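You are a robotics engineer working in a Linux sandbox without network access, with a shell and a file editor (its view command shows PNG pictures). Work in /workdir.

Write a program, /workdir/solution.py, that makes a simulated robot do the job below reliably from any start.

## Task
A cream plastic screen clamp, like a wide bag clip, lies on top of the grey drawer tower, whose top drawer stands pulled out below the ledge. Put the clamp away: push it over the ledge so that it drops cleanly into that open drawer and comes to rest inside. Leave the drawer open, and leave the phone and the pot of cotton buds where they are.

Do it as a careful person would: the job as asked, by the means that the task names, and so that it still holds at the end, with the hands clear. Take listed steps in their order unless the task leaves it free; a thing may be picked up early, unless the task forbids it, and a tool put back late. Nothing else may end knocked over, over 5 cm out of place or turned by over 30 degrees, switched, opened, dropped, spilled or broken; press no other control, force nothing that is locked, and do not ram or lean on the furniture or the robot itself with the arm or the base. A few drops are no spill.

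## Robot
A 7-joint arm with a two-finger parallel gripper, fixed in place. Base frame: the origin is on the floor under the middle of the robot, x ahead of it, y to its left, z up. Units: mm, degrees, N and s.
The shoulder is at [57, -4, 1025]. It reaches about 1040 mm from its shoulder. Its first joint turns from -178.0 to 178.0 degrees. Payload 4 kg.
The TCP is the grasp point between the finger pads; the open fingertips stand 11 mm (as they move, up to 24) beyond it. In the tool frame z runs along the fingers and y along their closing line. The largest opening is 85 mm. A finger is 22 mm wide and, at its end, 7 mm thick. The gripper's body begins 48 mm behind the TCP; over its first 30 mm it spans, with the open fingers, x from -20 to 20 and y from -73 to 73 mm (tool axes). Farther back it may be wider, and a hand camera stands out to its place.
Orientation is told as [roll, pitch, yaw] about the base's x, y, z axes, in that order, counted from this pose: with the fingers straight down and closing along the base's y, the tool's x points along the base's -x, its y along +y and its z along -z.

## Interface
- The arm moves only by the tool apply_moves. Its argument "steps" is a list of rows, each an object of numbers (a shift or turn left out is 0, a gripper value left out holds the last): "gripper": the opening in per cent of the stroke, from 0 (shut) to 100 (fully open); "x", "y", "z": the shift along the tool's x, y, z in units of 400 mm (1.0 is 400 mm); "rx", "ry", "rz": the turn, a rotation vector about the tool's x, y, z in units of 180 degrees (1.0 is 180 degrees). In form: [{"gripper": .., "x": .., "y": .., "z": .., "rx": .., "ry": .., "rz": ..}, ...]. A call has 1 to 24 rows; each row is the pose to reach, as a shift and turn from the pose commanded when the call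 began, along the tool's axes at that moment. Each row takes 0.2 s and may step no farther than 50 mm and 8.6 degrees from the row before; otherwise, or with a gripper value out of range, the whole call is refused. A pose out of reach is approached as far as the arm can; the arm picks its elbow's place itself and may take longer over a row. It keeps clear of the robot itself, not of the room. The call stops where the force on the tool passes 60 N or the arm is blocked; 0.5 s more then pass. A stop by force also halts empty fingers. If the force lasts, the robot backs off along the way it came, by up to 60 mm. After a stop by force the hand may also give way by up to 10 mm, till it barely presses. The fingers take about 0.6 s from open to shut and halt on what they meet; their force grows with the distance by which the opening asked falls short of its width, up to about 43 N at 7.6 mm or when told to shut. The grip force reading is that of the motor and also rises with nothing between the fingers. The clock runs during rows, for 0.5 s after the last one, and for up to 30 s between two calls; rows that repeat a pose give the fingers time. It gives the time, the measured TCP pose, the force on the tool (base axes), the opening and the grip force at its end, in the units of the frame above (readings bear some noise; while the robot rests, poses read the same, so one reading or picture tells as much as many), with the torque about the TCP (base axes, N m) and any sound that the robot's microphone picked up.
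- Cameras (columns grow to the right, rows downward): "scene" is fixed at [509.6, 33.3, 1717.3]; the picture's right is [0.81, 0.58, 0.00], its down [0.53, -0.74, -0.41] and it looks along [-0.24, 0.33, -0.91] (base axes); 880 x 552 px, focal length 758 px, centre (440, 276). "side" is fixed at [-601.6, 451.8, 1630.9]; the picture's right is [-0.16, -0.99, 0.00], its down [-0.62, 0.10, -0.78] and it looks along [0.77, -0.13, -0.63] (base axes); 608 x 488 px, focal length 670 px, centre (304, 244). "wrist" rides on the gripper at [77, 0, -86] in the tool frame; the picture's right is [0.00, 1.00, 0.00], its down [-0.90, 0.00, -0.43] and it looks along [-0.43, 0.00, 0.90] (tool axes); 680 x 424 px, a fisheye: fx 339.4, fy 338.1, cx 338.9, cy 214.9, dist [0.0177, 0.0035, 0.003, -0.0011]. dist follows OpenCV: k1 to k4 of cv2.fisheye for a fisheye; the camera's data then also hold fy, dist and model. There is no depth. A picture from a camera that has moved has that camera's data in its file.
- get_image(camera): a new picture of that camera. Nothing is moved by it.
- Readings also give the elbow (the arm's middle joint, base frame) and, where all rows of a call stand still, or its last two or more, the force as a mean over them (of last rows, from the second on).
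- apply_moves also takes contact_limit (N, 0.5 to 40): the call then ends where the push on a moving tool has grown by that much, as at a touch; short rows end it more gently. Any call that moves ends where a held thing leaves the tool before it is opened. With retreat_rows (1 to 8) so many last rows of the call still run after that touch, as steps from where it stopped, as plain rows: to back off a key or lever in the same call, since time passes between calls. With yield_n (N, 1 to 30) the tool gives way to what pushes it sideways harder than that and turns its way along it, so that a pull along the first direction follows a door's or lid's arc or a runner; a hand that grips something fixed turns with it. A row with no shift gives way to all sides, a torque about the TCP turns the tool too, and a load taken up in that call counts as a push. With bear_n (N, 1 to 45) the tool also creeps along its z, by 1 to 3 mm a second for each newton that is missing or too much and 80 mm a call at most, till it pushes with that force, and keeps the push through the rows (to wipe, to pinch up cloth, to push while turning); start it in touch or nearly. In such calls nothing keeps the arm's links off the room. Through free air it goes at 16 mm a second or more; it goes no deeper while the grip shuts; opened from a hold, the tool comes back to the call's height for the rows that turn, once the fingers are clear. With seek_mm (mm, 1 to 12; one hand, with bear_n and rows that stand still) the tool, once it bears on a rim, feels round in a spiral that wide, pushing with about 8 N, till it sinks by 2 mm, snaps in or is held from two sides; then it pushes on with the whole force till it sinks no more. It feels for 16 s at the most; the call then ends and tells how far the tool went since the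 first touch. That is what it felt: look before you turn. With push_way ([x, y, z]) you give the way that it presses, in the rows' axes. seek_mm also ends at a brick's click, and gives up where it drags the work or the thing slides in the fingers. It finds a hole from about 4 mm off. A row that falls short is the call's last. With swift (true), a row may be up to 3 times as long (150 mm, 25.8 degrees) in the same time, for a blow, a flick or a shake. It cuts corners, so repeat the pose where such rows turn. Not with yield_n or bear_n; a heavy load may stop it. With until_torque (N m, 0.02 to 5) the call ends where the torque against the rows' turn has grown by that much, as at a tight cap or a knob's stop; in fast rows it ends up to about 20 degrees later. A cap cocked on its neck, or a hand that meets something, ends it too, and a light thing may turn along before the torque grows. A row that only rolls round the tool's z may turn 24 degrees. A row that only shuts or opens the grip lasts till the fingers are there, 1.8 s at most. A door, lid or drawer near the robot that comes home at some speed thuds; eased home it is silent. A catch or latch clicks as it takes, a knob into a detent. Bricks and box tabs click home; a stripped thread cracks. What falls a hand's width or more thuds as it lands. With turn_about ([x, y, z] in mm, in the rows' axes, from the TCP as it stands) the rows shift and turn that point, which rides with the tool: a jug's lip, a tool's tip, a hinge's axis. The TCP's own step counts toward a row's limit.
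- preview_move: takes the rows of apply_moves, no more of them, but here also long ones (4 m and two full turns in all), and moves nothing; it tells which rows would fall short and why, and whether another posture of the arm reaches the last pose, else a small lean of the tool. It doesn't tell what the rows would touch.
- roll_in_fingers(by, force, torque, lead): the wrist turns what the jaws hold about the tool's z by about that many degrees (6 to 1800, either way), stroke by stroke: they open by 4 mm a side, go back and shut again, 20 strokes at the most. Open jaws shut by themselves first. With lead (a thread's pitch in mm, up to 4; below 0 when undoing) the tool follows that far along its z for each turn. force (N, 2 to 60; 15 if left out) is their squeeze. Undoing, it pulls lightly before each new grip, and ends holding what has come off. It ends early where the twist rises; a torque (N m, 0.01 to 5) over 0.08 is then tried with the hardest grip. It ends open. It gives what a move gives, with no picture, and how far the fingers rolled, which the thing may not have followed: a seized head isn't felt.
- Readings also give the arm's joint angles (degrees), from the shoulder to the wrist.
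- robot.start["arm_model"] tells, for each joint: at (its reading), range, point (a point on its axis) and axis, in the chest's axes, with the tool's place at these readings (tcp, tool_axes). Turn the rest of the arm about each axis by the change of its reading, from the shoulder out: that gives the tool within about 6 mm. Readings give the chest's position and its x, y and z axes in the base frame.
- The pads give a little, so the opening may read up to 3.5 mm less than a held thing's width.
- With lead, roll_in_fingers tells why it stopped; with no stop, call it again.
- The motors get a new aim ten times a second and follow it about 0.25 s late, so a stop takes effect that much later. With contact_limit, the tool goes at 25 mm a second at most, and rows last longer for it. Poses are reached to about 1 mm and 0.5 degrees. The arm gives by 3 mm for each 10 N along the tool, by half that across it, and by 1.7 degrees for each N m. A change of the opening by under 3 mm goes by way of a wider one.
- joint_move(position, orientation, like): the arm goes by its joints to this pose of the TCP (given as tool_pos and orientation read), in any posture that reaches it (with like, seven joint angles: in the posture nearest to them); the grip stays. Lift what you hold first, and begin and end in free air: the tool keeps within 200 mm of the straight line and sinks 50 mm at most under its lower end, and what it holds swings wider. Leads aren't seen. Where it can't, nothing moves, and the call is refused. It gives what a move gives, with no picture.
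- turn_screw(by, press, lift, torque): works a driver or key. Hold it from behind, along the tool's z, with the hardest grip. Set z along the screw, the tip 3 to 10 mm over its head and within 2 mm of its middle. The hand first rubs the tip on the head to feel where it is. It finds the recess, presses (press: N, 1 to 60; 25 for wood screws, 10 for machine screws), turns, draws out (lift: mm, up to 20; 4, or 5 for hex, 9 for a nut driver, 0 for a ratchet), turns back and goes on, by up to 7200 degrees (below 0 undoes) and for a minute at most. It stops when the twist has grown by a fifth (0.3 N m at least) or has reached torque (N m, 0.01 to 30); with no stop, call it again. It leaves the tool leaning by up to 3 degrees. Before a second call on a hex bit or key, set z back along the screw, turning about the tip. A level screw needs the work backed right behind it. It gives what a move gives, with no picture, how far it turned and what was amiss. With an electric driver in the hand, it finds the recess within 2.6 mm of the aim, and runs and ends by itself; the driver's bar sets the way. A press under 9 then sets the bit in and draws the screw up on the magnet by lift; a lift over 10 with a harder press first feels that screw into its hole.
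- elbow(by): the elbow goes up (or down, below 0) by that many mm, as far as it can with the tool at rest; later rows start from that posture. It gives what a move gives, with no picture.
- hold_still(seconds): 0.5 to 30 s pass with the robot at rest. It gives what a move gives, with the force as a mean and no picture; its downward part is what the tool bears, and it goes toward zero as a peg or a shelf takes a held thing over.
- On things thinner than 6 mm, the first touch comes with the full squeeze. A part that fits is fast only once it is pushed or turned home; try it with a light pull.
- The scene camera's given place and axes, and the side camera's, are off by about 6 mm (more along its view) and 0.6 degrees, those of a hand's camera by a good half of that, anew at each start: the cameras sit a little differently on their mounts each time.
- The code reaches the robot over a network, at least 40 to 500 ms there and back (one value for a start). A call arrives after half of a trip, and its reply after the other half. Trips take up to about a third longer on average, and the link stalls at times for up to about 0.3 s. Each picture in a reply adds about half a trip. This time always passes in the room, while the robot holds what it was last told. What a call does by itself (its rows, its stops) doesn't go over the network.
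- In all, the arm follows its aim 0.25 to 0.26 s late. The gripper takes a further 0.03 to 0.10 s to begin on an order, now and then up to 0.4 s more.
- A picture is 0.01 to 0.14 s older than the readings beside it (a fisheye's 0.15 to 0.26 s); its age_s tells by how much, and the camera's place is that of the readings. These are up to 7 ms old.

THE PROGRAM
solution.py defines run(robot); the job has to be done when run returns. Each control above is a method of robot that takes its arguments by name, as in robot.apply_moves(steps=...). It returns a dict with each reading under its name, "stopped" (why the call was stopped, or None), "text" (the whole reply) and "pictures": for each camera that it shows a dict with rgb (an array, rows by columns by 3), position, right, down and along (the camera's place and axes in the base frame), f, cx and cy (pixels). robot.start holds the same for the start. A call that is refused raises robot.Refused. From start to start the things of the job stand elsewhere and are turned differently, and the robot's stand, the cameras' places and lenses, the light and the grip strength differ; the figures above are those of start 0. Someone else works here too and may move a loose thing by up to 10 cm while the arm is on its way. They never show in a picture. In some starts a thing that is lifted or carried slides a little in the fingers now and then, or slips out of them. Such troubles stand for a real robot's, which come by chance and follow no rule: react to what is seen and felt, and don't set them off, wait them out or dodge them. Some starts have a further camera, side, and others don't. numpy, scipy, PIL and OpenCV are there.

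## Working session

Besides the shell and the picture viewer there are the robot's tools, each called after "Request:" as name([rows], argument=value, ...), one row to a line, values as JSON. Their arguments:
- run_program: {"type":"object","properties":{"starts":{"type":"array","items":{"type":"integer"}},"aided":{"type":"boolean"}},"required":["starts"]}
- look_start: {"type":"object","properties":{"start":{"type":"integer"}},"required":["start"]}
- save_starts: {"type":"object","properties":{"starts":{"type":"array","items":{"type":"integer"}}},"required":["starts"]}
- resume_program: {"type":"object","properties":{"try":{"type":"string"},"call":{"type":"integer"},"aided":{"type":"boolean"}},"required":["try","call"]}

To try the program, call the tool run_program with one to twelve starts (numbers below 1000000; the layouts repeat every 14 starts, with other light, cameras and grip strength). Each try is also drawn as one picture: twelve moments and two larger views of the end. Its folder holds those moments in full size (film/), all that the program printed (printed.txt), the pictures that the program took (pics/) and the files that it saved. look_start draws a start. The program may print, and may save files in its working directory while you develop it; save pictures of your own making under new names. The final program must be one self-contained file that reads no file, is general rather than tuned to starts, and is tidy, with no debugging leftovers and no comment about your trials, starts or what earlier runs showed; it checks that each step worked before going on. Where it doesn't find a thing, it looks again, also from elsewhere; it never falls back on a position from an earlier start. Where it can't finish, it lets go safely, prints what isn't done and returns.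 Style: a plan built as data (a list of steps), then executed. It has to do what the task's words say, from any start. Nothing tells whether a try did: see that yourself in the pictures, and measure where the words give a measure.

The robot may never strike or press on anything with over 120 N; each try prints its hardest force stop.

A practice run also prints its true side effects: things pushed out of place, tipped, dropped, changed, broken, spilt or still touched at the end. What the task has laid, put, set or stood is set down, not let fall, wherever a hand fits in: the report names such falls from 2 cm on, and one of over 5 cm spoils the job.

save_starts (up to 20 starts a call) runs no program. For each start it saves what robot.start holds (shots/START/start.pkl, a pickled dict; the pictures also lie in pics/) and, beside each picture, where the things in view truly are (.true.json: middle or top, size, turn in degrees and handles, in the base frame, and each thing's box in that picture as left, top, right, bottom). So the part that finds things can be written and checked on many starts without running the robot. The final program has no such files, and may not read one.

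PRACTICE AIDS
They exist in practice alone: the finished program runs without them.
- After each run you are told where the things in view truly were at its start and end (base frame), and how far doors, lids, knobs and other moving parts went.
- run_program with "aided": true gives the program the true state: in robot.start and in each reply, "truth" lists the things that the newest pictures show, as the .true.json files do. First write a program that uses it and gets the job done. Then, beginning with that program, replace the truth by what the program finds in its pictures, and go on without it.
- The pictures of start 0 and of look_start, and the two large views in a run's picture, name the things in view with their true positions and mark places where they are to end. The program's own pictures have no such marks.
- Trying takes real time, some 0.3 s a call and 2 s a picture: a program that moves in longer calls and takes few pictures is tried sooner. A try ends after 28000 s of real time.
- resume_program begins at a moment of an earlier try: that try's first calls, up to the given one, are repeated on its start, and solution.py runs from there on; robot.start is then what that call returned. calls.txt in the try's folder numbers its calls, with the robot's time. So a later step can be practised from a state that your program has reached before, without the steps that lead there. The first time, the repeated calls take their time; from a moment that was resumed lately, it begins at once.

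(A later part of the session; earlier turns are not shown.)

```bash
cd /workdir && cat dev/part3.py; cat dev/debug.py; cat dev/build.sh; cat dev/load.py; cat dev/sum.py; cat dev/show.py; cat dev/t_plan.py
```

```text
# ---------------------------------------------------------------------------- the arm

POINTING_DOWN = Rotation.from_euler("y", 180.0, degrees=True)
OPEN, SHUT = 100.0, 0.0


class Arm:
    """Moves the hand to poses of the base frame and takes pictures."""

    def __init__(self, robot):
        self.robot, self.thudded = robot, False
        self.note(robot.start)
        self.aim = (self.position, self.rotation)
        camera = robot.start["pictures"]["wrist"]
        self.eye = self.rotation.inv().apply(camera["position"] - self.position)
        gaze = self.rotation.inv().apply(camera["along"])
        self.pitch = np.degrees(np.arctan2(-gaze[0], gaze[2]))

    def note(self, reply):
        self.position = np.array(reply["tool_pos"], float)
        self.rotation = Rotation.from_euler("xyz", reply["orientation"], degrees=True) * POINTING_DOWN
        self.opening, self.stopped = reply["width"], reply["stopped"]
        self.thudded |= "thud" in reply["text"]

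    def arrived(self, move):
        """Whether the hand got there; if not, later rows count from where it is."""
        there = (not self.stopped and np.linalg.norm(self.position - move.position) < 6
                 and (self.rotation.inv() * move.rotation).magnitude() < np.radians(3))
        self.aim = (move.position, move.rotation) if there else (self.position, self.rotation)
        return there

    def swing(self, move):
        """Go by the joints, into a posture with the elbow up and the first joint facing the work."""
        like = [float(bearing(move.position - SHOULDER)), 25.0, 0.0, 65.0, -20.0, 95.0, 95.0]
        orientation = (move.rotation * POINTING_DOWN.inv()).as_euler("xyz", degrees=True)
        try:
            self.robot.joint_move(position=move.position.tolist(), orientation=orientation.tolist(), like=like)
        except self.robot.Refused:
            return False
        self.note(self.robot.hold_still(seconds=0.5))
        return self.arrived(move)

    def go(self, move):
        """Go in a straight line and come to rest; with a contact limit, slowly and only up to a touch."""
        position, rotation = self.aim
        shift = rotation.inv().apply(move.position - position)
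        turn = (rotation.inv() * move.rotation).as_rotvec(degrees=True)
        stride = 4.0 if move.contact else 30.0
        count = int(np.clip(np.ceil(max(np.linalg.norm(shift) / stride, np.linalg.norm(turn) / 6.5)), 1, 22))
        rows = []
        for share in np.minimum(np.arange(1, count + 3) / count, 1.0):
            row = dict(zip(("x", "y", "z", "rx", "ry", "rz"), (share * np.r_[shift / 400, turn / 180]).tolist()))
            rows.append(row if move.gripper is None else dict(row, gripper=move.gripper))
        limit = {"contact_limit": move.contact} if move.contact else {}
        self.note(self.robot.apply_moves(steps=rows, **limit))
        return self.arrived(move)

    def follow(self, moves):
        return all(self.go(move) for move in moves)

    def look(self, camera="wrist"):
        picture = self.robot.get_image(camera=camera)["pictures"][camera]
        if camera != "wrist":
            return View(picture)
        spheres = finger_spheres(self.opening)
        return View(picture, np.c_[self.position + self.rotation.apply(spheres[:, :3]), spheres[:, 3]])

    def viewpoint(self, target, distance, side):
        """The pose from which the hand's camera looks at a point, as steeply as the arm's reach allows."""
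        for lean in np.arange(0.0, 50.0, 3.0):
            rotation = hand_rotation(side, lean, bearing(SHOULDER - target), self.pitch)
            eye = target - distance * rotation.apply([-np.sin(np.radians(self.pitch)), 0, np.cos(np.radians(self.pitch))])
            position = eye - rotation.apply(self.eye)
            if in_reach(position, rotation, spare=35.0):
                return Move(position, rotation, OPEN)
        raise Unfinished("the tower is out of the arm's reach")


# ---------------------------------------------------------------------------- the job

CLEAR_CONTRAST = 0.58
VIEW_DISTANCE = 360.0
DRAWER_TARGETS = [(0.0, -150.0), (0.0, -50.0)]
TOP_TARGETS = [(0.0, 130.0), (0.0, 40.0), (0.0, 250.0), (90.0, 170.0), (-90.0, 170.0)]
MOST_PUSHES = 60


class Job:
    """What is known of the scene, and the steps of the job."""

    def __init__(self, robot):
        self.robot, self.arm = robot, Arm(robot)
        self.tower = self.clamp = self.pot = self.phone = None
        self.felt_height = 0.0      # of the top by touch, counted from its height in the pictures
        self.stance = None          # while the hand works over the top with its fingers shut
        self.drawer_length, self.drawer_views = None, []

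    # Moving about

    def require(self, done, trouble):
        if not done:
            raise Unfinished(f"{trouble} ({self.arm.stopped})" if self.arm.stopped else trouble)

    def over(self, xy, height, stance, contact=None):
        return Move(tcp_for(self.tower, xy, height + self.felt_height, stance.rotation), stance.rotation, SHUT, contact)

    def finger(self):
        return self.tower.from_base(self.arm.position + [*finger_offset(self.arm.rotation), 0.0])[:2]

    def rise(self):
        """Lift the fingers straight up until they are higher than the pot."""
        if self.stance is not None:
            position, rotation = self.arm.aim
            height = self.over(self.finger(), TRAVEL, self.stance).position[2]
            if position[2] < height - 10:
                for _ in range(3):
                    if self.arm.go(Move(np.r_[position[:2], height], rotation)):
                        break
                    position = position + [*heading(bearing(SHOULDER - position)) * 10, 0]
                self.require(self.arm.position[2] > height - 15, "the hand could not rise from the top")

    def travel(self, move, side):
        """Go to a pose above everything on the top, turning the hand the way that its joints allow."""
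        self.rise()
        moves, start_side = [move], self.stance.side if self.stance else self.tower.yaw + 180.0
        if abs(side - start_side) > 110:
            middle = self.tower.to_base([0.0, 60.0, TRAVEL + FINGER_REACH + 5])
            moves.insert(0, Move(middle, hand_rotation((side + start_side) / 2)))
        self.require(self.arm.follow(moves) or self.arm.go(move), "the hand did not get to its place above the tower")

    def hover(self, xy, stance):
        self.travel(self.over(xy, TRAVEL, stance), stance.side)
        self.stance = stance

    def view_from(self, move):
        self.travel(move, self.tower.yaw + 180.0)
        self.stance = None
        return self.arm.look()

    def overview(self, target):
        return self.arm.viewpoint(self.tower.to_base([*target, 0.0]), VIEW_DISTANCE, self.tower.yaw + 180.0)

    # Keeping track of the things

    def shows(self, view, pose, faces, z):
        """Whether a thing at that pose would be in plain view."""
        points = np.vstack([placed(face, pose) for face in faces]) * [0.9, 0.9, 1] + [*0.1 * pose[:2], z]
        return view.sample(self.tower.to_base(points[None]))[2].mean() > 0.8

    def updated(self, known, fit, view, faces, z):
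        """A thing's pose after a look: as seen, unknown if its place is empty, and else as before."""
        if fit.contrast > CLEAR_CONTRAST + 0.1 and fit.seen > (0.5 if known is None else 0.75):
            return fit.pose
        if known is None or np.linalg.norm(fit.pose[:2] - known[:2]) < 25 or not self.shows(view, known, faces, z):
            return known
        return None

    def observe(self, view):
        """Update the things from a view; true if the clamp, the pot and the phone are all known."""
        if self.tower.from_base(view.eye)[2] > POT_HEIGHT + 80:
            self.pot = self.updated(self.pot, find_pot(view, self.tower), view, LID_FACES, POT_HEIGHT)
        self.phone = self.updated(self.phone, find_phone(view, self.tower, self.pot), view, PHONE_FACES, PHONE_HEIGHT)
        fit = find_clamp(view, self.tower, self.pot, self.phone)
        self.clamp = fit.pose if fit.contrast > CLEAR_CONTRAST and fit.seen > 0.4 else None
        return not (self.clamp is None or self.pot is None or self.phone is None)

    def survey(self):
        """Look over the top from one place after another until all three things are found."""
        return any(self.observe(self.view_from(self.overview(target))) for target in TOP_TARGETS)

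    # The steps

    def clamp_sightings(self):
        """Places at which the clamp seems to be, seen by every camera and then from further lookouts."""
        cameras = sorted(self.robot.start["pictures"])
        for lookout in (None, 70.0, 40.0, 10.0):
            if lookout is not None:
                side, eye = lookout + 90.0, SHOULDER + [*heading(lookout) * 330.0, 150.0]
                if not self.arm.swing(Move(eye, hand_rotation(side, 20.0, lookout + 180.0, self.arm.pitch))):
                    continue
            for camera in cameras:
                contrast, place = spot_clamp(self.arm.look(camera))
                if contrast > CLEAR_CONTRAST:
                    yield place

    def find_tower(self):
        for place in self.clamp_sightings():
            outward = bearing(place - SHOULDER)
            target = place - [*heading(outward) * 50.0 + heading(outward - 90.0) * 40.0, 0.0]
            move = self.arm.viewpoint(target, VIEW_DISTANCE + 20, outward + 90.0)
            if self.arm.swing(move):
                view = self.arm.look()
                self.tower, contrast = refine_top([view], search_top(view, place))
                if contrast > 0.35:
                    self.observe(view)
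                    return
        self.tower = None
        raise Unfinished("the tower with the clamp on it was not found")

    def find_drawer(self):
        for target in DRAWER_TARGETS:
            move = self.overview(target)
            self.drawer_views.append((move, self.view_from(move)))
        views = [view for _, view in self.drawer_views] + [self.view_from(self.overview(TOP_TARGETS[0]))]
        self.tower, contrast = refine_top(views, self.tower)
        self.require(contrast > 0.35, "the edges of the tower's top were not seen clearly")
        contrast, self.drawer_length = drawer_fit(views, self.tower)
        self.require(contrast > 0.15 and self.drawer_length > 110, "no open drawer was seen under the ledge")
        self.pot = self.phone = None
        if not [self.observe(view) for view in views][-1]:
            self.require(self.survey(), "the clamp, the phone and the pot were not all found on the top")

    def feel_top(self):
        """Touch the top lightly at an empty place, to learn its exact height."""
        for _ in range(4):
            spot, stance = Planner(self.tower, self.pot, self.phone).free_spot(self.clamp)
            self.hover(spot, stance)
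            if not self.observe(self.arm.look()):
                self.require(self.survey(), "the clamp, the phone and the pot were not all found on the top")
            planner = Planner(self.tower, self.pot, self.phone)
            if np.linalg.norm(spot - self.clamp[:2]) < 75 or planner.room(spot) < 25 \
                    or planner.clearance(stance.rotation, spot, spot, True) < 10:
                continue
            self.arm.follow([self.over(spot, ABOVE_CLAMP, stance), self.over(spot, -15.0, stance, contact=3.0)])
            height = self.tower.from_base(self.arm.position)[2] - fingertip_drop(self.arm.rotation)
            if self.arm.stopped and abs(height) < 12:
                self.felt_height = height
                return
        raise Unfinished("the top was not felt where it was seen")

    def come_down(self, push):
        """Lower the fingers behind the clamp; false if the scene has changed or they meet something."""
        before = np.r_[self.clamp[:2], self.pot[:2], self.phone[:2]]
        self.hover(push.start, push.stance)
        if not self.observe(self.arm.look()):
            return False
        gap = clamp_distance(self.clamp, push.start) - FINGER_RADIUS
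        if gap < APPROACH_GAP / 2 or np.abs(before - np.r_[self.clamp[:2], self.pot[:2], self.phone[:2]]).max() > 12:
            return False
        return self.arm.follow([self.over(push.start, ABOVE_CLAMP, push.stance),
                                self.over(push.start, SKIM, push.stance, contact=4.0)])

    def push_clamp(self):
        """Push in short strokes, looking after each one, until the clamp has left the top."""
        down = False
        for _ in range(MOST_PUSHES):
            if self.clamp is None or self.pot is None or self.phone is None:
                down = False
                self.require(self.survey(), "the clamp, the phone and the pot were not all found on the top")
            planner = Planner(self.tower, self.pot, self.phone)
            push = planner.next_push(self.clamp, self.finger() if down else None, self.stance)
            self.require(push, "there is no way to push the clamp on without touching the phone or the pot")
            if push.fresh:
                down = self.come_down(push)
                if down:
                    self.observe(self.arm.look())
                continue
            self.arm.thudded = False
            down = self.arm.go(self.over(push.end, SKIM, push.stance, contact=6.0))
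            at_ledge = self.clamp[1] < 70
            self.observe(self.arm.look())
            if self.clamp is None and (self.arm.thudded or at_ledge):
                return
        raise Unfinished("the clamp did not reach the ledge")

    def check_drawer(self):
        self.view_from(self.overview(TOP_TARGETS[0]))
        for move, before in reversed(self.drawer_views):
            self.view_from(move)

    def withdraw(self):
        """Leave the hand open and well above the tower."""
        if self.stance is not None:
            self.view_from(self.overview(DRAWER_TARGETS[-1]))


def run(robot):
    job = Job(robot)
    plan = [("find the tower", job.find_tower),
            ("find the open drawer and the things on the top", job.find_drawer),
            ("feel the height of the top", job.feel_top),
            ("push the clamp over the ledge", job.push_clamp),
            ("check that the clamp lies in the drawer", job.check_drawer)]
    for index, (_, step) in enumerate(plan):
        try:
            step()
        except (Unfinished, robot.Refused) as trouble:
            print(f"Stopped: {trouble}. Not done: " + "; ".join(name for name, _ in plan[index:]) + ".")
            break
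    else:
        print("The clamp lies in the open drawer.")
    try:
        job.withdraw()
    except (Unfinished, robot.Refused) as trouble:
        print(f"The hand could not withdraw: {trouble}.")


# ======== development wrapper
import pickle, traceback
_run=run; _L=[]; _S={}; _out=open('dbg.txt','w')
def _p(*a): print(*a,file=_out,flush=True)
def _f(v): return None if v is None else np.round(v,1).tolist()
def _wrap(obj,name,after):
    f=getattr(obj,name) if obj else globals()[name]
    def g(*a,**k):
        r=f(*a,**k); after(r,*a,**k); return r
    if obj: setattr(obj,name,g)
    else: globals()[name]=g
class _R:
    def __init__(s,r): s.r=r; s.start=r.start; s.Refused=r.Refused
    def __getattr__(s,n):
        def g(**k):
            r=getattr(s.r,n)(**k)
            if n=='get_image':
                _S['truth']=r.get('truth'); _L.append(dict(cam=k['camera'],pic=r['pictures'][k['camera']],truth=r.get('truth'),r=_S.get('r',s.start),step=_S.get('step'),tower=(lambda t:t and (t.origin,t.yaw))(_S['job'].tower)))
            else:
                _S['r']={a:b for a,b in r.items() if a not in('pictures','truth')}
                ex=[l for l in r['text'].split('\n') if not l.startswith(('t:','tool_pos','orient','contact_f','ft_','width','grasp_','joint','elbow','chest'))]
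                _p('   ',n,r['t'],r['tool_pos'],'F',r['contact_force'],'J',np.int32(r['joint angles']).tolist(),[e[:110] for e in ex] or '')
            return r
        return g
def _obs(r,job,view):
    t=[t for t in _S.get('truth') or [] if t['name']=='screen clamp']; e=None
    if t and job.clamp is not None:
        c=t[0]; p=np.array(c['centre'],float); p[:2]+=turned(np.array([0,-5.5]),c['yaw'])
        e=job.clamp-np.r_[job.tower.from_base(p)[:2],c['yaw']-job.tower.yaw]; e[2]=wrapped(e[2])
    _p('obs',len(_L)-1,'clamp',_f(job.clamp),'err',_f(e),'tilt',t and t[0]['tilt'],'pot',_f(job.pot),'phone',_f(job.phone),_S.pop('fits',''))
def _fit(r,*a,**k): _S['fits']=_S.get('fits','')+' %.2f/%.2f'%r[1:]
_wrap(Job,'observe',_obs); _wrap(None,'find_thing',_fit)
_wrap(Job,'__init__',lambda r,j,rb:_S.update(job=j))
_wrap(None,'spot_clamp',lambda r,v:_p('spot',r))
_wrap(None,'refine_top',lambda r,v,t:_p('top',_f(t.origin),_f(r[0].origin),_f(r[0].yaw),round(r[1],2)))
_wrap(None,'drawer_fit',lambda r,v,t:_p('drawer',r))
_wrap(Job,'feel_top',lambda r,j:_p('felt',_f(j.felt_height),_f(j.felt_height+j.tower.origin[2])))
_wrap(Planner,'next_push',lambda r,*a:_p('push',r and (_f(r.start),_f(r.end),'side',_f(r.stance.side),'lean',_f(np.degrees(np.arccos(min(1,-r.stance.rotation.apply([0,0,1])[2])))),'fresh'*r.fresh,'final'*r.final)))
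for _n in ('find_tower','find_drawer','feel_top','push_clamp','check_drawer'):
    def _mk(f,n):
        def g(j): _S['step']=n; _p('==',n); return f(j)
        return g
    setattr(Job,_n,_mk(getattr(Job,_n),_n))
def run(robot):
    try: _run(_R(robot))
    finally: pickle.dump(_L,open('log.pkl','wb'))
#!/bin/bash
cd /workdir; cat dev/part1.py dev/part2.py dev/part3.py > solution.py
[ "$1" = debug ] && cat dev/debug.py >> solution.py
python3 -m py_compile solution.py; rm -rf __pycache__
import sys,pickle,glob
exec(''.join(open(f'/workdir/dev/part{i}.py').read() for i in (1,2,3)))
def mkview(l):
    r=l['r']
    if l['cam']!='wrist': return View(l['pic'])
    R=Rotation.from_euler('xyz',r['orientation'],degrees=True)*POINTING_DOWN; sp=finger_spheres(r['width'])
    return View(l['pic'],np.c_[np.array(r['tool_pos'])+R.apply(sp[:,:3]),sp[:,3]])
def load(name): return pickle.load(open(f'/workdir/runs/{name}/log.pkl','rb'))
import sys,glob,re
for d in sorted(glob.glob(f'/workdir/runs/{sys.argv[1]}_*')):
    t=open(d+'/dbg.txt').read().split('\n')
    print('##',d.split('/')[-1],'|',' '.join(re.sub(r'np.float\d+|array','',l)[:70] for l in t if l.startswith(('drawer','felt','check'))),'top',[l.split()[-1] for l in t if l.startswith('top')])
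    errs=[eval(re.search(r'err (\[.*?\]|None)',l)[1]) for l in t if l.startswith('obs')]
    errs=[e for e in errs if e]
    cl=[(l.split()[1],l.split()[-1],'None' in l.split('err')[0]) for l in t if l.startswith('obs')]
    print('  maxerr',[max(abs(e[k]) for e in errs) for k in range(3)] if errs else None,'pushes',sum(l.startswith('push') for l in t),'fresh',[re.search(r'lean., ([\d.]+)',l)[1] for l in t if "'fresh'" in l],'last',[re.search(r'clamp (\[.*?\])',l)[1] for l in t if l.startswith('obs') and 'clamp [' in l][-1:])
    print('  min found',min([c[1] for c in cl if not c[2]] or ['-']),'missed',[c[:2] for c in cl if c[2]])
    for l in t:
        m=re.search(r"\] (\[.*)$",l.split(' J ')[-1]) if l.startswith('    ') else None
        if m:
            ex=[e for e in eval(m[1]) if not e.startswith(('mean force',))]
            if ex and not ('as much as was asked' in ex[0] and l.split('F')[0].split(',')[-1].strip(' ]').startswith(('903','904'))): print('   ',l.split('F')[0].strip(),ex)
import sys,pickle,numpy as np,cv2
L=pickle.load(open(f'/workdir/runs/{sys.argv[1]}/log.pkl','rb')); idx=[int(a) for a in sys.argv[2:]]
ims=[cv2.putText(cv2.resize(L[i]['pic']['rgb'],(510,318),interpolation=cv2.INTER_AREA),str(i),(20,20),0,.6,(255,255,0),2) for i in idx]
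n=2 if len(ims)<=4 else 3
while len(ims)%n: ims.append(ims[0]*0)
cv2.imwrite('/tmp/a.png',np.vstack([np.hstack(ims[k:k+n]) for k in range(0,len(ims),n)])[...,::-1])
import sys,time,json; 
exec(open('/workdir/dev/part1.py').read()+open('/workdir/dev/part2.py').read())
def episode(T,clamp,pot,phone,rng,draw=None):
    P=Planner(T,pot+np.r_[rng.normal(0,2,2),0],phone+np.r_[rng.normal(0,2,2),0]); Pt=Planner.__new__(Planner); Pt.pot,Pt.phone=pot,phone
    mu=rng.uniform(.2,1.2); bias=rng.normal(0,2.5,2); rad=rng.uniform(11,15)
    finger=st=None; nf=0; minroom=r0=Pt.clamp_room(clamp); minb=b0=P.brink(clamp); leans=[]
    for k in range(40):
        p=P.next_push(clamp+np.r_[bias+rng.normal(0,.7,2),rng.normal(0,1.5)],finger,st)
        if p is None: return 'stuck',k,nf,minroom,minb,clamp,leans
        nf+=p.fresh; st=p.stance
        if p.fresh: leans.append(round(np.degrees(np.arccos(min(1,-st.rotation.apply([0,0,1])[2])))))
        L=np.linalg.norm(p.end-p.start); w=(p.end-p.start)/L
        if draw is not None:
            cv2.polylines(draw,[px(placed(CLAMP_LOWER,clamp))],True,(0,140,200),1); cv2.line(draw,tuple(px(p.start).tolist()),tuple(px(p.end).tolist()),(0,0,255),1)
            if p.fresh: cv2.circle(draw,tuple(px(p.start).tolist()),8,(0,0,255),1)
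        for d in np.arange(0,L,.7):
            clamp=nudged(clamp,p.start+d*w,w,rad,mu)
            minroom=min(minroom,Pt.clamp_room(clamp)); minb=min(minb,P.brink(clamp))
            if inside_top(clamp)<0:
                return ('ok' if clamp[1]<0 and abs(clamp[0])<110 and minroom>min(0,r0-2) else 'BAD'),k+1,nf,minroom,minb,clamp,leans
        finger=p.end
    return 'slow',k,nf,minroom,minb,clamp,leans
def px(p): return np.int32(np.stack([p[...,0]*.6+150,270-p[...,1]*.6],-1))
def canvas(pot,phone):
    im=np.full((310,300,3),255,'u1'); cv2.polylines(im,[px(CORNERS*195+TOP_MIDDLE)],True,(0,0,0)); cv2.fillPoly(im,[px(placed(PHONE_FACES[0],phone))],(60,60,60)); cv2.fillPoly(im,[px(placed(LID_FACES[0],pot))],(80,160,220)); return im
LAY=[((314,343),(468,476,35),(342,592)),((350,307),(557,296,1),(470,463)),((385,343),(537,373,21),(454,550)),((350,378),(517,388,46),(408,521)),((420,378),(533,348,-8),(537,538)),((420,378),(621,344,-134),(449,492)),((350,378),(484,340,167),(400,530)),((314,343),(511,333,177),(343,456)),((385,343),(462,326,165),(427,577)),((385,343),(568,352,-3),(440,590)),((385,343),(517,355,8),(500,543)),((420,378),(567,359,161),(465,508)),((350,378),(468,351,-40),(384,620)),((350,307),(525,280,-33),(397,440))]
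def layout(i):
    D,c,ph=LAY[i]; T=Frame([*D,880],-45).moved([0,8,0])
    cl=np.r_[T.from_base([*(np.array(c[:2])+turned(np.array([0,-5.5]),c[2])),0])[:2],c[2]+45]
    return T,cl,np.array([100,248,0.]),np.r_[T.from_base([*ph,0])[:2],14]
if __name__=='__main__':
    rng=np.random.default_rng(int(sys.argv[2])); ims=[]; from collections import Counter; C=Counter(); t0=time.time(); N=int(sys.argv[3]); ks=[]
    for i in range(N):
        T,cl,pot,ph=layout(i%14)
        if sys.argv[1]!='0':
            Pt=Planner.__new__(Planner); Pt.pot,Pt.phone=pot,ph
            while True:
                c=cl+np.r_[heading(rng.uniform(0,360))*rng.uniform(30,100),rng.uniform(-180,180)]
                if inside_top(c)>18 and Pt.clamp_room(c)>8: cl=c; break
        im=canvas(pot,ph); r=episode(T,cl,pot,ph,rng,im); C[r[0]]+=1; ks.append(r[1:3])
        cv2.putText(im,f'{i} {r[0]} {r[1]} {r[2]} {r[6]}',(5,20),0,.45,(0,0,0))
        if N<=15 or r[0]!='ok' or r[2]>3: ims.append(im); print(i,cl.round(),r[0],r[1:3],'room %.0f brink %.0f'%r[3:5],r[5].round(),r[6])
    print(C,np.mean(ks,0),'%.1fs/step'%((time.time()-t0)/np.sum(ks,0)[0]))
    ims=(ims+[np.zeros((310,300,3),'u1')]*15)[:15]
    cv2.imwrite('/tmp/a.png',np.vstack([np.hstack(ims[k*5:k*5+5]) for k in range(3)]))
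```

```bash
cd /workdir && cat runs/006_start0/dbg.txt | cut -c1-260; python3 dev/show.py 006_start0 19 20 21 22 23 3
```

```text
== find_tower
spot (np.float64(0.8764494145138844), array([473., 478., 850.]))
    joint_move 7.9 [417.2, 423.5, 1117.8] F [0.0, -0.8, 0.6] J [39, 32, 7, 54, -30, 94, 106] 
    hold_still 9.0 [417.3, 423.1, 1117.9] F [0.2, 0.2, 0.2] J [39, 32, 7, 54, -30, 94, 106] ['mean force: [-0.19, -0.17, 0.02]']
top [316.7, 353.4, 865.0] [318.8, 350.2, 876.7] -44.6 0.51
obs 1 clamp [21.0, 193.0, 78.0] err [-2.4, -0.4, -1.6] tilt 0 pot None phone [-156.0, 187.0, 14.0]  0.31/1.00 0.84/1.00 0.82/1.00
== find_drawer
    apply_moves 15.4 [235.5, 220.3, 1125.7] F [-0.5, 0.0, -0.7] J [33, -2, 8, 99, -23, 91, 111] ['mean force: [-0.42, -0.37, -0.03]']
    apply_moves 17.4 [306.1, 292.1, 1125.4] F [0.8, 0.4, -0.5] J [35, 11, 6, 84, -25, 91, 107] ['mean force: [0.34, 0.29, 0.57]']
    apply_moves 19.9 [425.8, 410.3, 1125.2] F [0.8, 0.1, 0.4] J [37, 33, 7, 51, -30, 98, 101] ['mean force: [0.28, 0.12, 0.02]']
top [318.8, 350.2, 876.7] [318.0, 351.2, 877.5] -44.7 0.43
drawer (np.float32(0.52757555), np.float64(200.0))
obs 4 clamp [20.0, 193.0, 80.0] err [-4.2, -0.2, 0.3] tilt 0 pot [101.0, 249.0, 0.0] phone [-157.0, 189.0, 14.0]  0.86/0.64 0.82/1.00 0.77/1.00
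obs 4 clamp [20.0, 193.0, 78.0] err [-4.2, -0.2, -1.7] tilt 0 pot [101.0, 247.0, 0.0] phone [-157.0, 188.0, 14.0]  0.87/1.00 0.83/1.00 0.79/1.00
obs 4 clamp [21.0, 193.0, 78.0] err [-3.2, -0.2, -1.7] tilt 0 pot [101.0, 247.0, 0.0] phone [-155.0, 186.0, 14.0]  0.31/1.00 0.82/1.00 0.81/1.00
== feel_top
    apply_moves 25.1 [452.4, 373.6, 1021.4] F [0.6, -0.6, 0.7] J [52, 33, 16, 65, -8, 82, 98] ['mean force: [0.25, -0.22, -0.38]']
obs 5 clamp [23.0, 191.0, 80.0] err [-1.2, -2.2, 0.3] tilt 0 pot [102.0, 245.0, 0.0] phone [-155.0, 186.0, 14.0]  0.82/1.00 0.24/0.81 0.86/1.00
    apply_moves 27.6 [451.9, 372.1, 950.2] F [0.3, 0.1, -0.6] J [51, 35, 14, 74, -9, 70, 99] ['mean force: [0.24, 0.17, -0.61]']
    apply_moves 30.9 [451.9, 373.4, 904.0] F [-0.4, -0.8, 0.3] J [52, 38, 15, 78, -10, 63, 100] ['stopped in row 14: the force on the tool changed by as much as was asked; the commanded pose now lies on the r']
felt 2.5 880.0
== push_clamp
push ([-4.7, 238.0], [9.0, 200.1], 'side', 200.9, 'lean', 8.0, 'fresh', '')
    apply_moves 33.5 [452.7, 372.9, 1024.0] F [0.1, -0.2, 0.0] J [51, 33, 16, 65, -8, 82, 98] ['mean force: [0.07, -0.22, 0.53]']
    apply_moves 36.7 [482.2, 521.9, 1024.9] F [0.2, 0.8, 0.0] J [51, 48, 0, 36, 0, 87, 149] ['mean force: [0.05, 0.07, 0.04]']
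obs 6 clamp [25.0, 191.0, 80.0] err [0.8, -2.2, 0.3] tilt 0 pot [105.0, 244.0, 0.0] phone [-155.0, 186.0, 14.0]  0.84/1.00 0.91/0.50 0.86/1.00
    apply_moves 39.1 [482.5, 521.8, 952.8] F [0.5, 0.7, 1.0] J [51, 48, 1, 49, -1, 74, 150] ['mean force: [0.08, 0.14, -0.36]']
    apply_moves 42.2 [483.0, 521.3, 916.5] F [0.1, 0.3, 0.2] J [51, 50, 1, 53, -1, 68, 150] ['stopped in row 12: the force on the tool changed by as much as was asked; the commanded pose now lies on the r']
push ([-2.7, 238.0], [11.0, 200.1], 'side', 200.8, 'lean', 8.0, 'fresh', '')
    apply_moves 44.8 [482.0, 522.2, 1026.2] F [-0.3, -0.5, -0.2] J [51, 48, 0, 36, 0, 87, 149] ['mean force: [0.13, -0.05, 0.37]']
    apply_moves 46.0 [482.0, 522.2, 1026.0] F [-0.4, 0.5, 1.6] J [51, 48, 0, 36, 0, 87, 150] ['mean force: [0.26, -0.28, -0.01]']
obs 7 clamp [-12.0, 266.0, 84.0] err [0.8, -2.0, 1.3] tilt 0 pot [105.0, 245.0, 0.0] phone [-155.0, 186.0, 14.0]  0.86/1.00 0.90/0.51 0.84/1.00
push ([-8.0, 340.0], [-8.0, 303.0], 'side', 185.4, 'lean', 29.0, 'fresh', '')
    apply_moves 49.4 [546.8, 595.2, 1028.2] F [-0.9, -0.1, -0.4] J [51, 46, 1, 46, -1, 58, 135] ['mean force: [0.38, 0.49, 0.06]']
obs 8 clamp [-12.0, 268.0, 82.0] err [0.8, 0.0, -0.7] tilt 0 pot [105.0, 245.0, 0.0] phone [-155.0, 186.0, 14.0]  0.85/0.55 0.17/1.00 0.86/0.68
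    apply_moves 51.6 [546.7, 595.0, 955.1] F [0.1, 0.5, 0.2] J [51, 48, 3, 56, -3, 46, 136] ['mean force: [0.28, 0.1, -0.32]']
    apply_moves 55.0 [546.5, 594.7, 911.0] F [0.6, 0.2, -0.3] J [51, 50, 2, 60, -3, 40, 136] ['mean force: [0.01, -0.27, -0.34]']
obs 9 clamp [-12.0, 268.0, 86.0] err [0.8, 0.0, 3.3] tilt 0 pot [105.0, 245.0, 0.0] phone [-155.0, 186.0, 14.0]  0.74/0.38 0.76/0.86
push ([-9.5, 339.8], [-10.7, 305.0], 'side', 185.4, 'lean', 29.0, '', '')
    apply_moves 58.7 [520.2, 570.9, 911.5] F [0.2, 0.0, 0.6] J [52, 45, 2, 70, -2, 35, 136] ['mean force: [0.19, 0.14, 0.01]']
obs 10 clamp [-16.0, 244.0, 86.0] err [0.5, -0.8, 1.3] tilt 0 pot [105.0, 245.0, 0.0] phone [-155.0, 186.0, 14.0]  0.30/0.46 0.77/0.87
push ([-11.4, 304.4], [-13.3, 279.5], 'side', 185.4, 'lean', 29.0, '', '')
    apply_moves 62.0 [500.4, 554.8, 911.8] F [1.2, 0.4, 0.1] J [52, 42, 2, 76, -2, 31, 135] ['mean force: [0.23, -0.13, -0.23]']
obs 11 clamp [-18.0, 219.0, 86.0] err [-0.0, -0.5, 0.3] tilt 0 pot [105.0, 245.0, 0.0] phone [-155.0, 186.0, 14.0]  0.22/0.57 0.77/0.87
push ([-14.2, 279.1], [-15.8, 254.1], 'side', 185.4, 'lean', 29.0, '', '')
    apply_moves 65.6 [480.5, 538.9, 911.6] F [-0.1, 0.2, 0.4] J [54, 39, 3, 82, -3, 28, 136] ['mean force: [0.11, 0.09, 0.15]']
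obs 12 clamp [-20.0, 193.0, 88.0] err [-0.5, -1.1, 1.3] tilt 0 pot [105.0, 245.0, 0.0] phone [-155.0, 186.0, 14.0]  0.75/0.25 0.76/0.88
push ([-17.1, 253.8], [-18.3, 228.8], 'side', 185.4, 'lean', 29.0, '', '')
    apply_moves 69.1 [461.2, 521.7, 911.1] F [-1.1, -0.3, -0.2] J [55, 36, 3, 88, -3, 25, 135] ['mean force: [0.15, 0.14, 0.04]']
obs 13 clamp [-21.0, 167.0, 88.0] err [-0.6, -1.2, -0.7] tilt 0 pot [105.0, 245.0, 0.0] phone [-155.0, 186.0, 14.0]  0.84/0.41 0.72/0.88
push ([-18.8, 228.0], [-19.7, 203.0], 'side', 185.4, 'lean', 29.0, '', '')
    apply_moves 72.8 [442.2, 504.6, 911.5] F [0.2, 0.9, -0.6] J [55, 33, 3, 94, -2, 23, 134] ['mean force: [-0.08, -0.28, 0.39]']
obs 14 clamp [-22.0, 142.0, 90.0] err [-0.1, -0.7, 1.3] tilt 0 pot [105.0, 245.0, 0.0] phone [-155.0, 186.0, 14.0]  0.84/0.53 0.74/0.87
push ([-20.2, 202.4], [-21.0, 177.4], 'side', 185.4, 'lean', 29.0, '', '')
    apply_moves 76.3 [423.1, 487.6, 911.6] F [0.4, -0.4, 0.2] J [56, 31, 4, 99, -2, 20, 133] ['mean force: [0.15, 0.09, 0.04]']
obs 15 clamp [-22.0, 117.0, 90.0] err [0.0, -0.5, -0.7] tilt 0 pot [105.0, 245.0, 0.0] phone [-155.0, 186.0, 14.0]  0.83/0.68 0.74/0.87
push ([-21.8, 176.9], [-21.9, 151.9], 'side', 185.4, 'lean', 29.0, '', '')
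    apply_moves 79.8 [404.4, 469.3, 911.2] F [0.3, 0.0, -0.2] J [57, 28, 4, 104, -1, 18, 132] ['mean force: [0.02, -0.24, 0.39]']
obs 16 clamp [-22.0, 90.0, 92.0] err [0.2, -0.7, 0.3] tilt 0 pot [105.0, 245.0, 0.0] phone [-152.0, 185.0, 14.0]  0.85/0.81 0.72/0.87
push ([-22.3, 150.8], [-22.2, 125.8], 'side', 185.4, 'lean', 29.0, '', '')
    apply_moves 83.3 [386.6, 451.4, 911.7] F [-0.2, -0.4, 0.8] J [58, 25, 4, 108, 0, 16, 131] ['mean force: [0.14, -0.02, 0.08]']
obs 17 clamp [-22.0, 65.0, 92.0] err [-0.4, -0.9, 0.3] tilt 0 pot [105.0, 245.0, 0.0] phone [-152.0, 185.0, 14.0]  0.83/0.96 0.73/0.87
push ([-22.3, 125.5], [-22.2, 100.5], 'side', 185.4, 'lean', 29.0, '', '')
    apply_moves 86.9 [368.5, 433.5, 910.9] F [-0.2, -1.4, 0.3] J [59, 23, 5, 113, 0, 14, 129] ['mean force: [0.33, -0.05, 0.15]']
obs 18 clamp [-21.0, 39.0, 94.0] err [0.0, -0.9, 1.3] tilt 0 pot [105.0, 245.0, 0.0] phone [-151.0, 185.0, 14.0]  0.79/1.00 0.72/0.68
push ([-22.6, 100.1], [-20.2, 75.2], 'side', 185.4, 'lean', 29.0, '', '')
    apply_moves 90.5 [352.1, 414.1, 910.7] F [0.0, 0.4, -0.1] J [60, 20, 6, 118, 1, 12, 128] ['mean force: [-0.3, -0.05, -0.17]']
obs 19 clamp [-20.0, 13.0, 92.0] err [-0.3, -1.3, 0.3] tilt 0 pot [105.0, 245.0, 0.0] phone [-153.0, 186.0, 14.0]  0.78/1.00 0.74/0.49
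push ([-20.6, 74.7], [-20.4, 52.2], 'side', 185.4, 'lean', 29.0, '', '')
    apply_moves 94.0 [335.8, 398.0, 911.2] F [0.2, 0.6, -1.0] J [62, 18, 7, 122, 1, 10, 127] ['mean force: [-0.43, 0.06, -0.04]']
obs 20 clamp None err None tilt 2 pot [105.0, 245.0, 0.0] phone [-153.0, 186.0, 14.0]  0.76/1.00 0.62/0.26
== check_drawer
    apply_moves 96.5 [335.6, 397.3, 1028.8] F [0.0, 0.5, 0.0] J [65, 7, 9, 110, 2, 34, 127] ['mean force: [-0.06, -0.45, 0.57]', 'heard: thud']
    apply_moves 99.6 [423.2, 410.5, 1126.8] F [0.0, -0.4, 0.2] J [41, 33, 16, 52, -34, 99, 103] ['mean force: [-0.08, 0.31, 0.51]']
    apply_moves 102.1 [306.7, 291.1, 1127.7] F [1.1, -0.2, -0.3] J [42, 11, 15, 84, -26, 92, 109] ['mean force: [-0.39, -0.55, -0.05]']
    apply_moves 104.1 [234.9, 219.8, 1126.1] F [0.5, -0.9, -1.1] J [40, -2, 14, 99, -23, 91, 111] ['mean force: [-0.49, -0.44, 0.12]']
```

View /tmp/a.png

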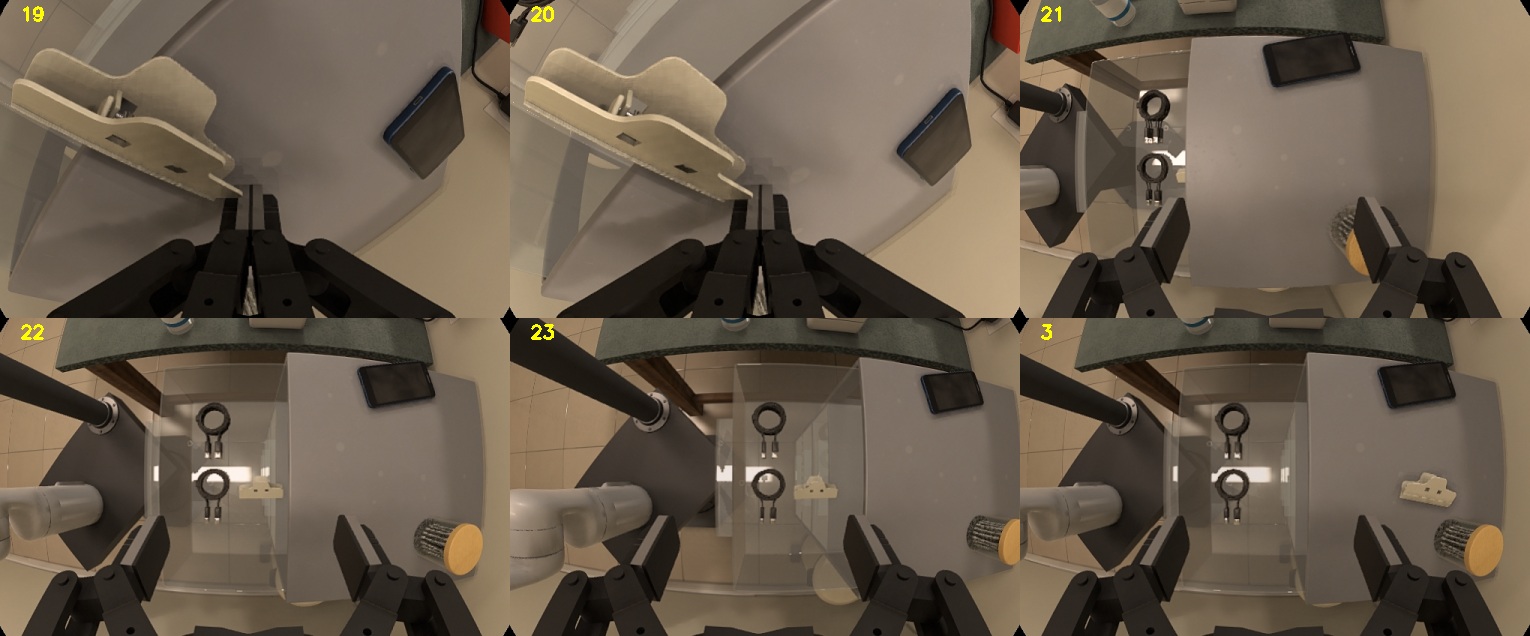

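View /workdir/start0/pics/000_scene.png

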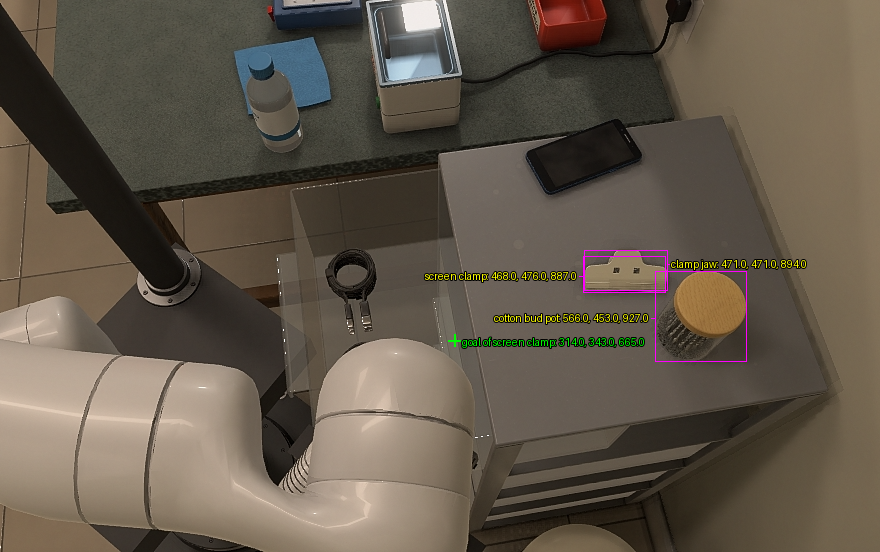

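```bash
cd /workdir && sed -n '/== push_clamp/,$p' runs/006_start8/dbg.txt | cut -c1-210 | sed 's/\[.mean force[^]]*\].\]//' ; for s in 2 5; do grep -E '^(obs|push)' runs/006_start$s/dbg.txt | tail -n 5 | cut -c1-200; done
```

```text
== push_clamp
push ([115.1, 96.7], [86.6, 72.8], 'side', 139.7, 'lean', 0.0, 'fresh', '')
    apply_moves 46.1 [523.6, 409.4, 1023.7] F [0.3, 0.4, -0.3] J [46, 46, 16, 40, -12, 93, 98] 
    apply_moves 48.0 [538.1, 335.4, 1023.4] F [0.4, 0.3, 0.5] J [41, 40, 15, 53, -9, 87, 110] 
obs 8 clamp [64.0, 41.0, 210.0] err [0.3, -0.6, -0.4] tilt 0 pot [99.0, 251.0, 0.0] phone [-136.0, 187.0, 14.0]  0.84/1.00 0.22/0.94 0.84/0.96
    apply_moves 51.0 [537.6, 334.1, 950.3] F [0.4, 0.3, 0.5] J [42, 41, 16, 64, -11, 75, 112] 
    apply_moves 54.4 [538.8, 334.4, 913.6] F [-0.5, 0.8, 0.1] J [42, 43, 15, 67, -11, 70, 112] ['stopped in row 12: the force on the tool changed by as much as was asked; the commanded pose now lies on the r']
push ([116.1, 97.7], [87.6, 73.8], 'side', 139.6, 'lean', 0.0, 'fresh', '')
    apply_moves 56.8 [537.7, 331.8, 1023.4] F [0.5, -0.1, -0.8] J [40, 39, 14, 54, -9, 87, 110] 
    apply_moves 58.3 [539.8, 331.3, 1023.0] F [-0.5, 0.0, 0.0] J [40, 39, 14, 53, -9, 87, 110] 
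obs 9 clamp [129.0, 84.0, 212.0] err [-0.7, -1.8, 0.6] tilt 0 pot [100.0, 251.0, 0.0] phone [-136.0, 187.0, 14.0]  0.85/1.00 0.26/0.93 0.84/0.88
push ([178.5, 143.1], [154.6, 114.5], 'side', 134.8, 'lean', 8.0, 'fresh', '')
    apply_moves 61.8 [616.2, 317.5, 1025.5] F [0.1, 0.1, -0.6] J [31, 45, 14, 42, -17, 88, 113] 
obs 10 clamp [130.0, 84.0, 212.0] err [0.3, -1.8, 0.6] tilt 0 pot [99.0, 250.0, 0.0] phone [-136.0, 187.0, 14.0]  0.92/1.00 0.23/0.92 0.85/1.00
    apply_moves 64.8 [616.8, 316.3, 954.3] F [-0.1, -0.1, -0.2] J [31, 46, 12, 53, -16, 76, 115] 
    apply_moves 68.5 [616.0, 318.0, 910.3] F [0.6, -0.1, -0.2] J [32, 48, 13, 58, -17, 70, 116] 
obs 11 clamp [130.0, 85.0, 212.0] err [0.3, -0.8, 0.6] tilt 0 pot [99.0, 250.0, 0.0] phone [-136.0, 187.0, 14.0]  0.33/0.87 0.84/1.00
push ([179.2, 142.3], [155.9, 115.2], 'side', 134.8, 'lean', 8.0, '', '')
    apply_moves 72.8 [586.3, 316.1, 909.7] F [-0.8, -0.1, 0.3] J [33, 44, 12, 66, -17, 66, 116] ['stopped in row 9: the force on the tool changed by as much as was asked; the commanded pose now lies on the ro']
obs 12 clamp [124.0, 74.0, 210.0] err [-0.2, -1.9, -0.4] tilt 0 pot [99.0, 250.0, 0.0] phone [-136.0, 187.0, 14.0]  0.27/0.80 0.84/0.88
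push ([176.5, 130.3], [152.6, 101.8], 'side', 134.7, 'lean', 0.0, 'fresh', '')
    apply_moves 76.3 [585.6, 317.2, 1024.3] F [-0.2, 0.1, -0.6] J [32, 40, 12, 52, -14, 83, 112] 
    apply_moves 78.0 [605.5, 313.2, 1023.2] F [0.1, -0.3, 0.2] J [34, 48, 14, 36, -10, 96, 109] 
obs 13 clamp [124.0, 74.0, 210.0] err [-0.2, -1.9, -0.4] tilt 0 pot [99.0, 251.0, 0.0] phone [-136.0, 187.0, 14.0]  0.91/1.00 0.20/1.00 0.85/1.00
    apply_moves 81.1 [605.2, 313.8, 951.6] F [-0.1, -0.7, 1.2] J [35, 49, 15, 48, -11, 83, 111] 
    apply_moves 84.8 [606.7, 313.2, 906.9] F [0.7, -0.1, 0.5] J [35, 50, 14, 53, -11, 76, 111] 
obs 14 clamp [125.0, 74.0, 210.0] err [0.8, -1.9, -0.4] tilt 0 pot [99.0, 251.0, 0.0] phone [-136.0, 187.0, 14.0]  0.24/0.87 0.84/0.97
push ([177.2, 130.9], [151.9, 103.3], 'side', 134.7, 'lean', 0.0, '', '')
    apply_moves 89.5 [569.4, 311.7, 907.9] F [0.4, -0.1, 1.5] J [38, 45, 14, 64, -10, 71, 110] 
obs 15 clamp [114.0, 58.0, 208.0] err [-1.3, -3.1, -0.4] tilt 0 pot [99.0, 251.0, 0.0] phone [-136.0, 187.0, 14.0]  0.35/0.57 0.85/0.87
push ([152.1, 103.3], [140.3, 81.2], 'side', 134.7, 'lean', 0.0, '', '')
    apply_moves 93.8 [545.4, 304.4, 906.1] F [-0.8, 0.6, -0.5] J [40, 42, 15, 70, -11, 68, 110] 
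obs 16 clamp [106.0, 37.0, 208.0] err [1.0, -0.8, 0.6] tilt 0 pot [99.0, 251.0, 0.0] phone [-136.0, 187.0, 14.0]  0.33/0.59 0.88/0.47
push ([164.0, 85.6], [135.6, 61.8], 'side', 134.8, 'lean', 0.0, 'fresh', '')
    apply_moves 97.6 [546.1, 304.9, 1023.5] F [0.2, 0.3, -0.1] J [38, 38, 14, 56, -9, 86, 108] 
    apply_moves 99.1 [566.3, 291.1, 1021.8] F [0.0, 0.9, -0.7] J [36, 40, 16, 53, -10, 87, 111] 
obs 17 clamp [105.0, 37.0, 206.0] err [0.0, -0.8, -1.4] tilt 0 pot [99.0, 251.0, 0.0] phone [-136.0, 187.0, 14.0]  0.91/0.75 0.16/0.91 0.86/0.89
    apply_moves 102.3 [565.2, 290.2, 949.8] F [-0.2, -0.5, -0.6] J [37, 41, 15, 63, -10, 75, 111] 
    apply_moves 106.0 [565.5, 290.8, 906.8] F [0.8, 0.4, -0.4] J [37, 43, 15, 68, -11, 69, 112] 
obs 18 clamp [106.0, 37.0, 208.0] err [1.0, -0.8, 0.6] tilt 0 pot [99.0, 251.0, 0.0] phone [-136.0, 187.0, 14.0]  0.31/0.55 0.90/0.52
push ([164.2, 85.8], [135.6, 61.8], 'side', 134.8, 'lean', 0.0, '', '')
    apply_moves 110.7 [528.0, 293.6, 908.2] F [-0.1, 0.6, 0.4] J [40, 39, 15, 75, -10, 65, 110] 
obs 19 clamp [88.0, 24.0, 210.0] err [1.6, -0.8, -0.4] tilt 0 pot [99.0, 251.0, 0.0] phone [-136.0, 187.0, 14.0]  0.31/0.63 0.89/0.45
push ([135.9, 61.1], [116.1, 45.8], 'side', 134.8, 'lean', 0.0, '', '')
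    apply_moves 115.0 [502.6, 296.0, 908.1] F [-0.8, -0.2, -0.8] J [42, 37, 14, 80, -9, 63, 109] 
obs 20 clamp None err None tilt 0 pot [99.0, 251.0, 0.0] phone [-136.0, 187.0, 14.0]  0.35/0.51 0.93/0.37
== check_drawer
    apply_moves 118.3 [502.3, 294.8, 1024.8] F [0.0, -0.7, 0.3] J [42, 31, 16, 67, -8, 81, 107] 
    apply_moves 120.6 [477.0, 387.4, 1124.5] F [0.6, 0.5, 0.4] J [32, 33, 8, 51, -31, 94, 108] 
    apply_moves 123.5 [378.4, 288.7, 1129.7] F [0.1, -0.3, 1.0] J [30, 19, 8, 72, -26, 97, 110] 
    apply_moves 126.3 [306.1, 218.5, 1130.3] F [-0.1, -0.2, 0.5] J [27, 6, 8, 89, -23, 95, 116] 
obs 11 clamp [28.0, 59.0, 44.0] err [0.3, 1.4, -0.3] tilt 0 pot [100.0, 248.0, 0.0] phone [-98.0, 187.0, 14.0]  0.92/0.37 0.86/0.68
push ([35.1, 94.8], [30.3, 70.3], 'side', 146.3, 'lean', 8.0, '', '')
obs 12 clamp [23.0, 35.0, 44.0] err [-0.5, 1.5, 0.7] tilt 0 pot [100.0, 248.0, 0.0] phone [-98.0, 187.0, 14.0]  0.93/0.36 0.89/0.51
push ([30.4, 70.6], [25.3, 46.1], 'side', 146.3, 'lean', 8.0, '', '')
obs 13 clamp None err None tilt 0 pot [100.0, 248.0, 0.0] phone [-98.0, 187.0, 14.0]  0.93/0.35 0.89/0.32
obs 13 clamp [84.0, 45.0, 246.0] err [0.9, 0.7, 1.3] tilt 0 pot [101.0, 250.0, 0.0] phone [-60.0, 92.0, 14.0]  0.72/0.35 0.72/0.73
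push ([120.5, 109.4], [98.0, 80.1], 'side', 140.3, 'lean', 8.0, '', '')
obs 14 clamp [72.0, 27.0, 248.0] err [0.5, -0.0, -0.7] tilt 0 pot [101.0, 250.0, 0.0] phone [-60.0, 92.0, 14.0]  0.95/0.34 0.77/0.48
push ([98.9, 80.0], [84.6, 59.5], 'side', 140.3, 'lean', 8.0, '', '')
obs 15 clamp None err None tilt 0 pot [101.0, 250.0, 0.0] phone [-60.0, 92.0, 14.0]  0.88/0.36 0.71/0.35
```

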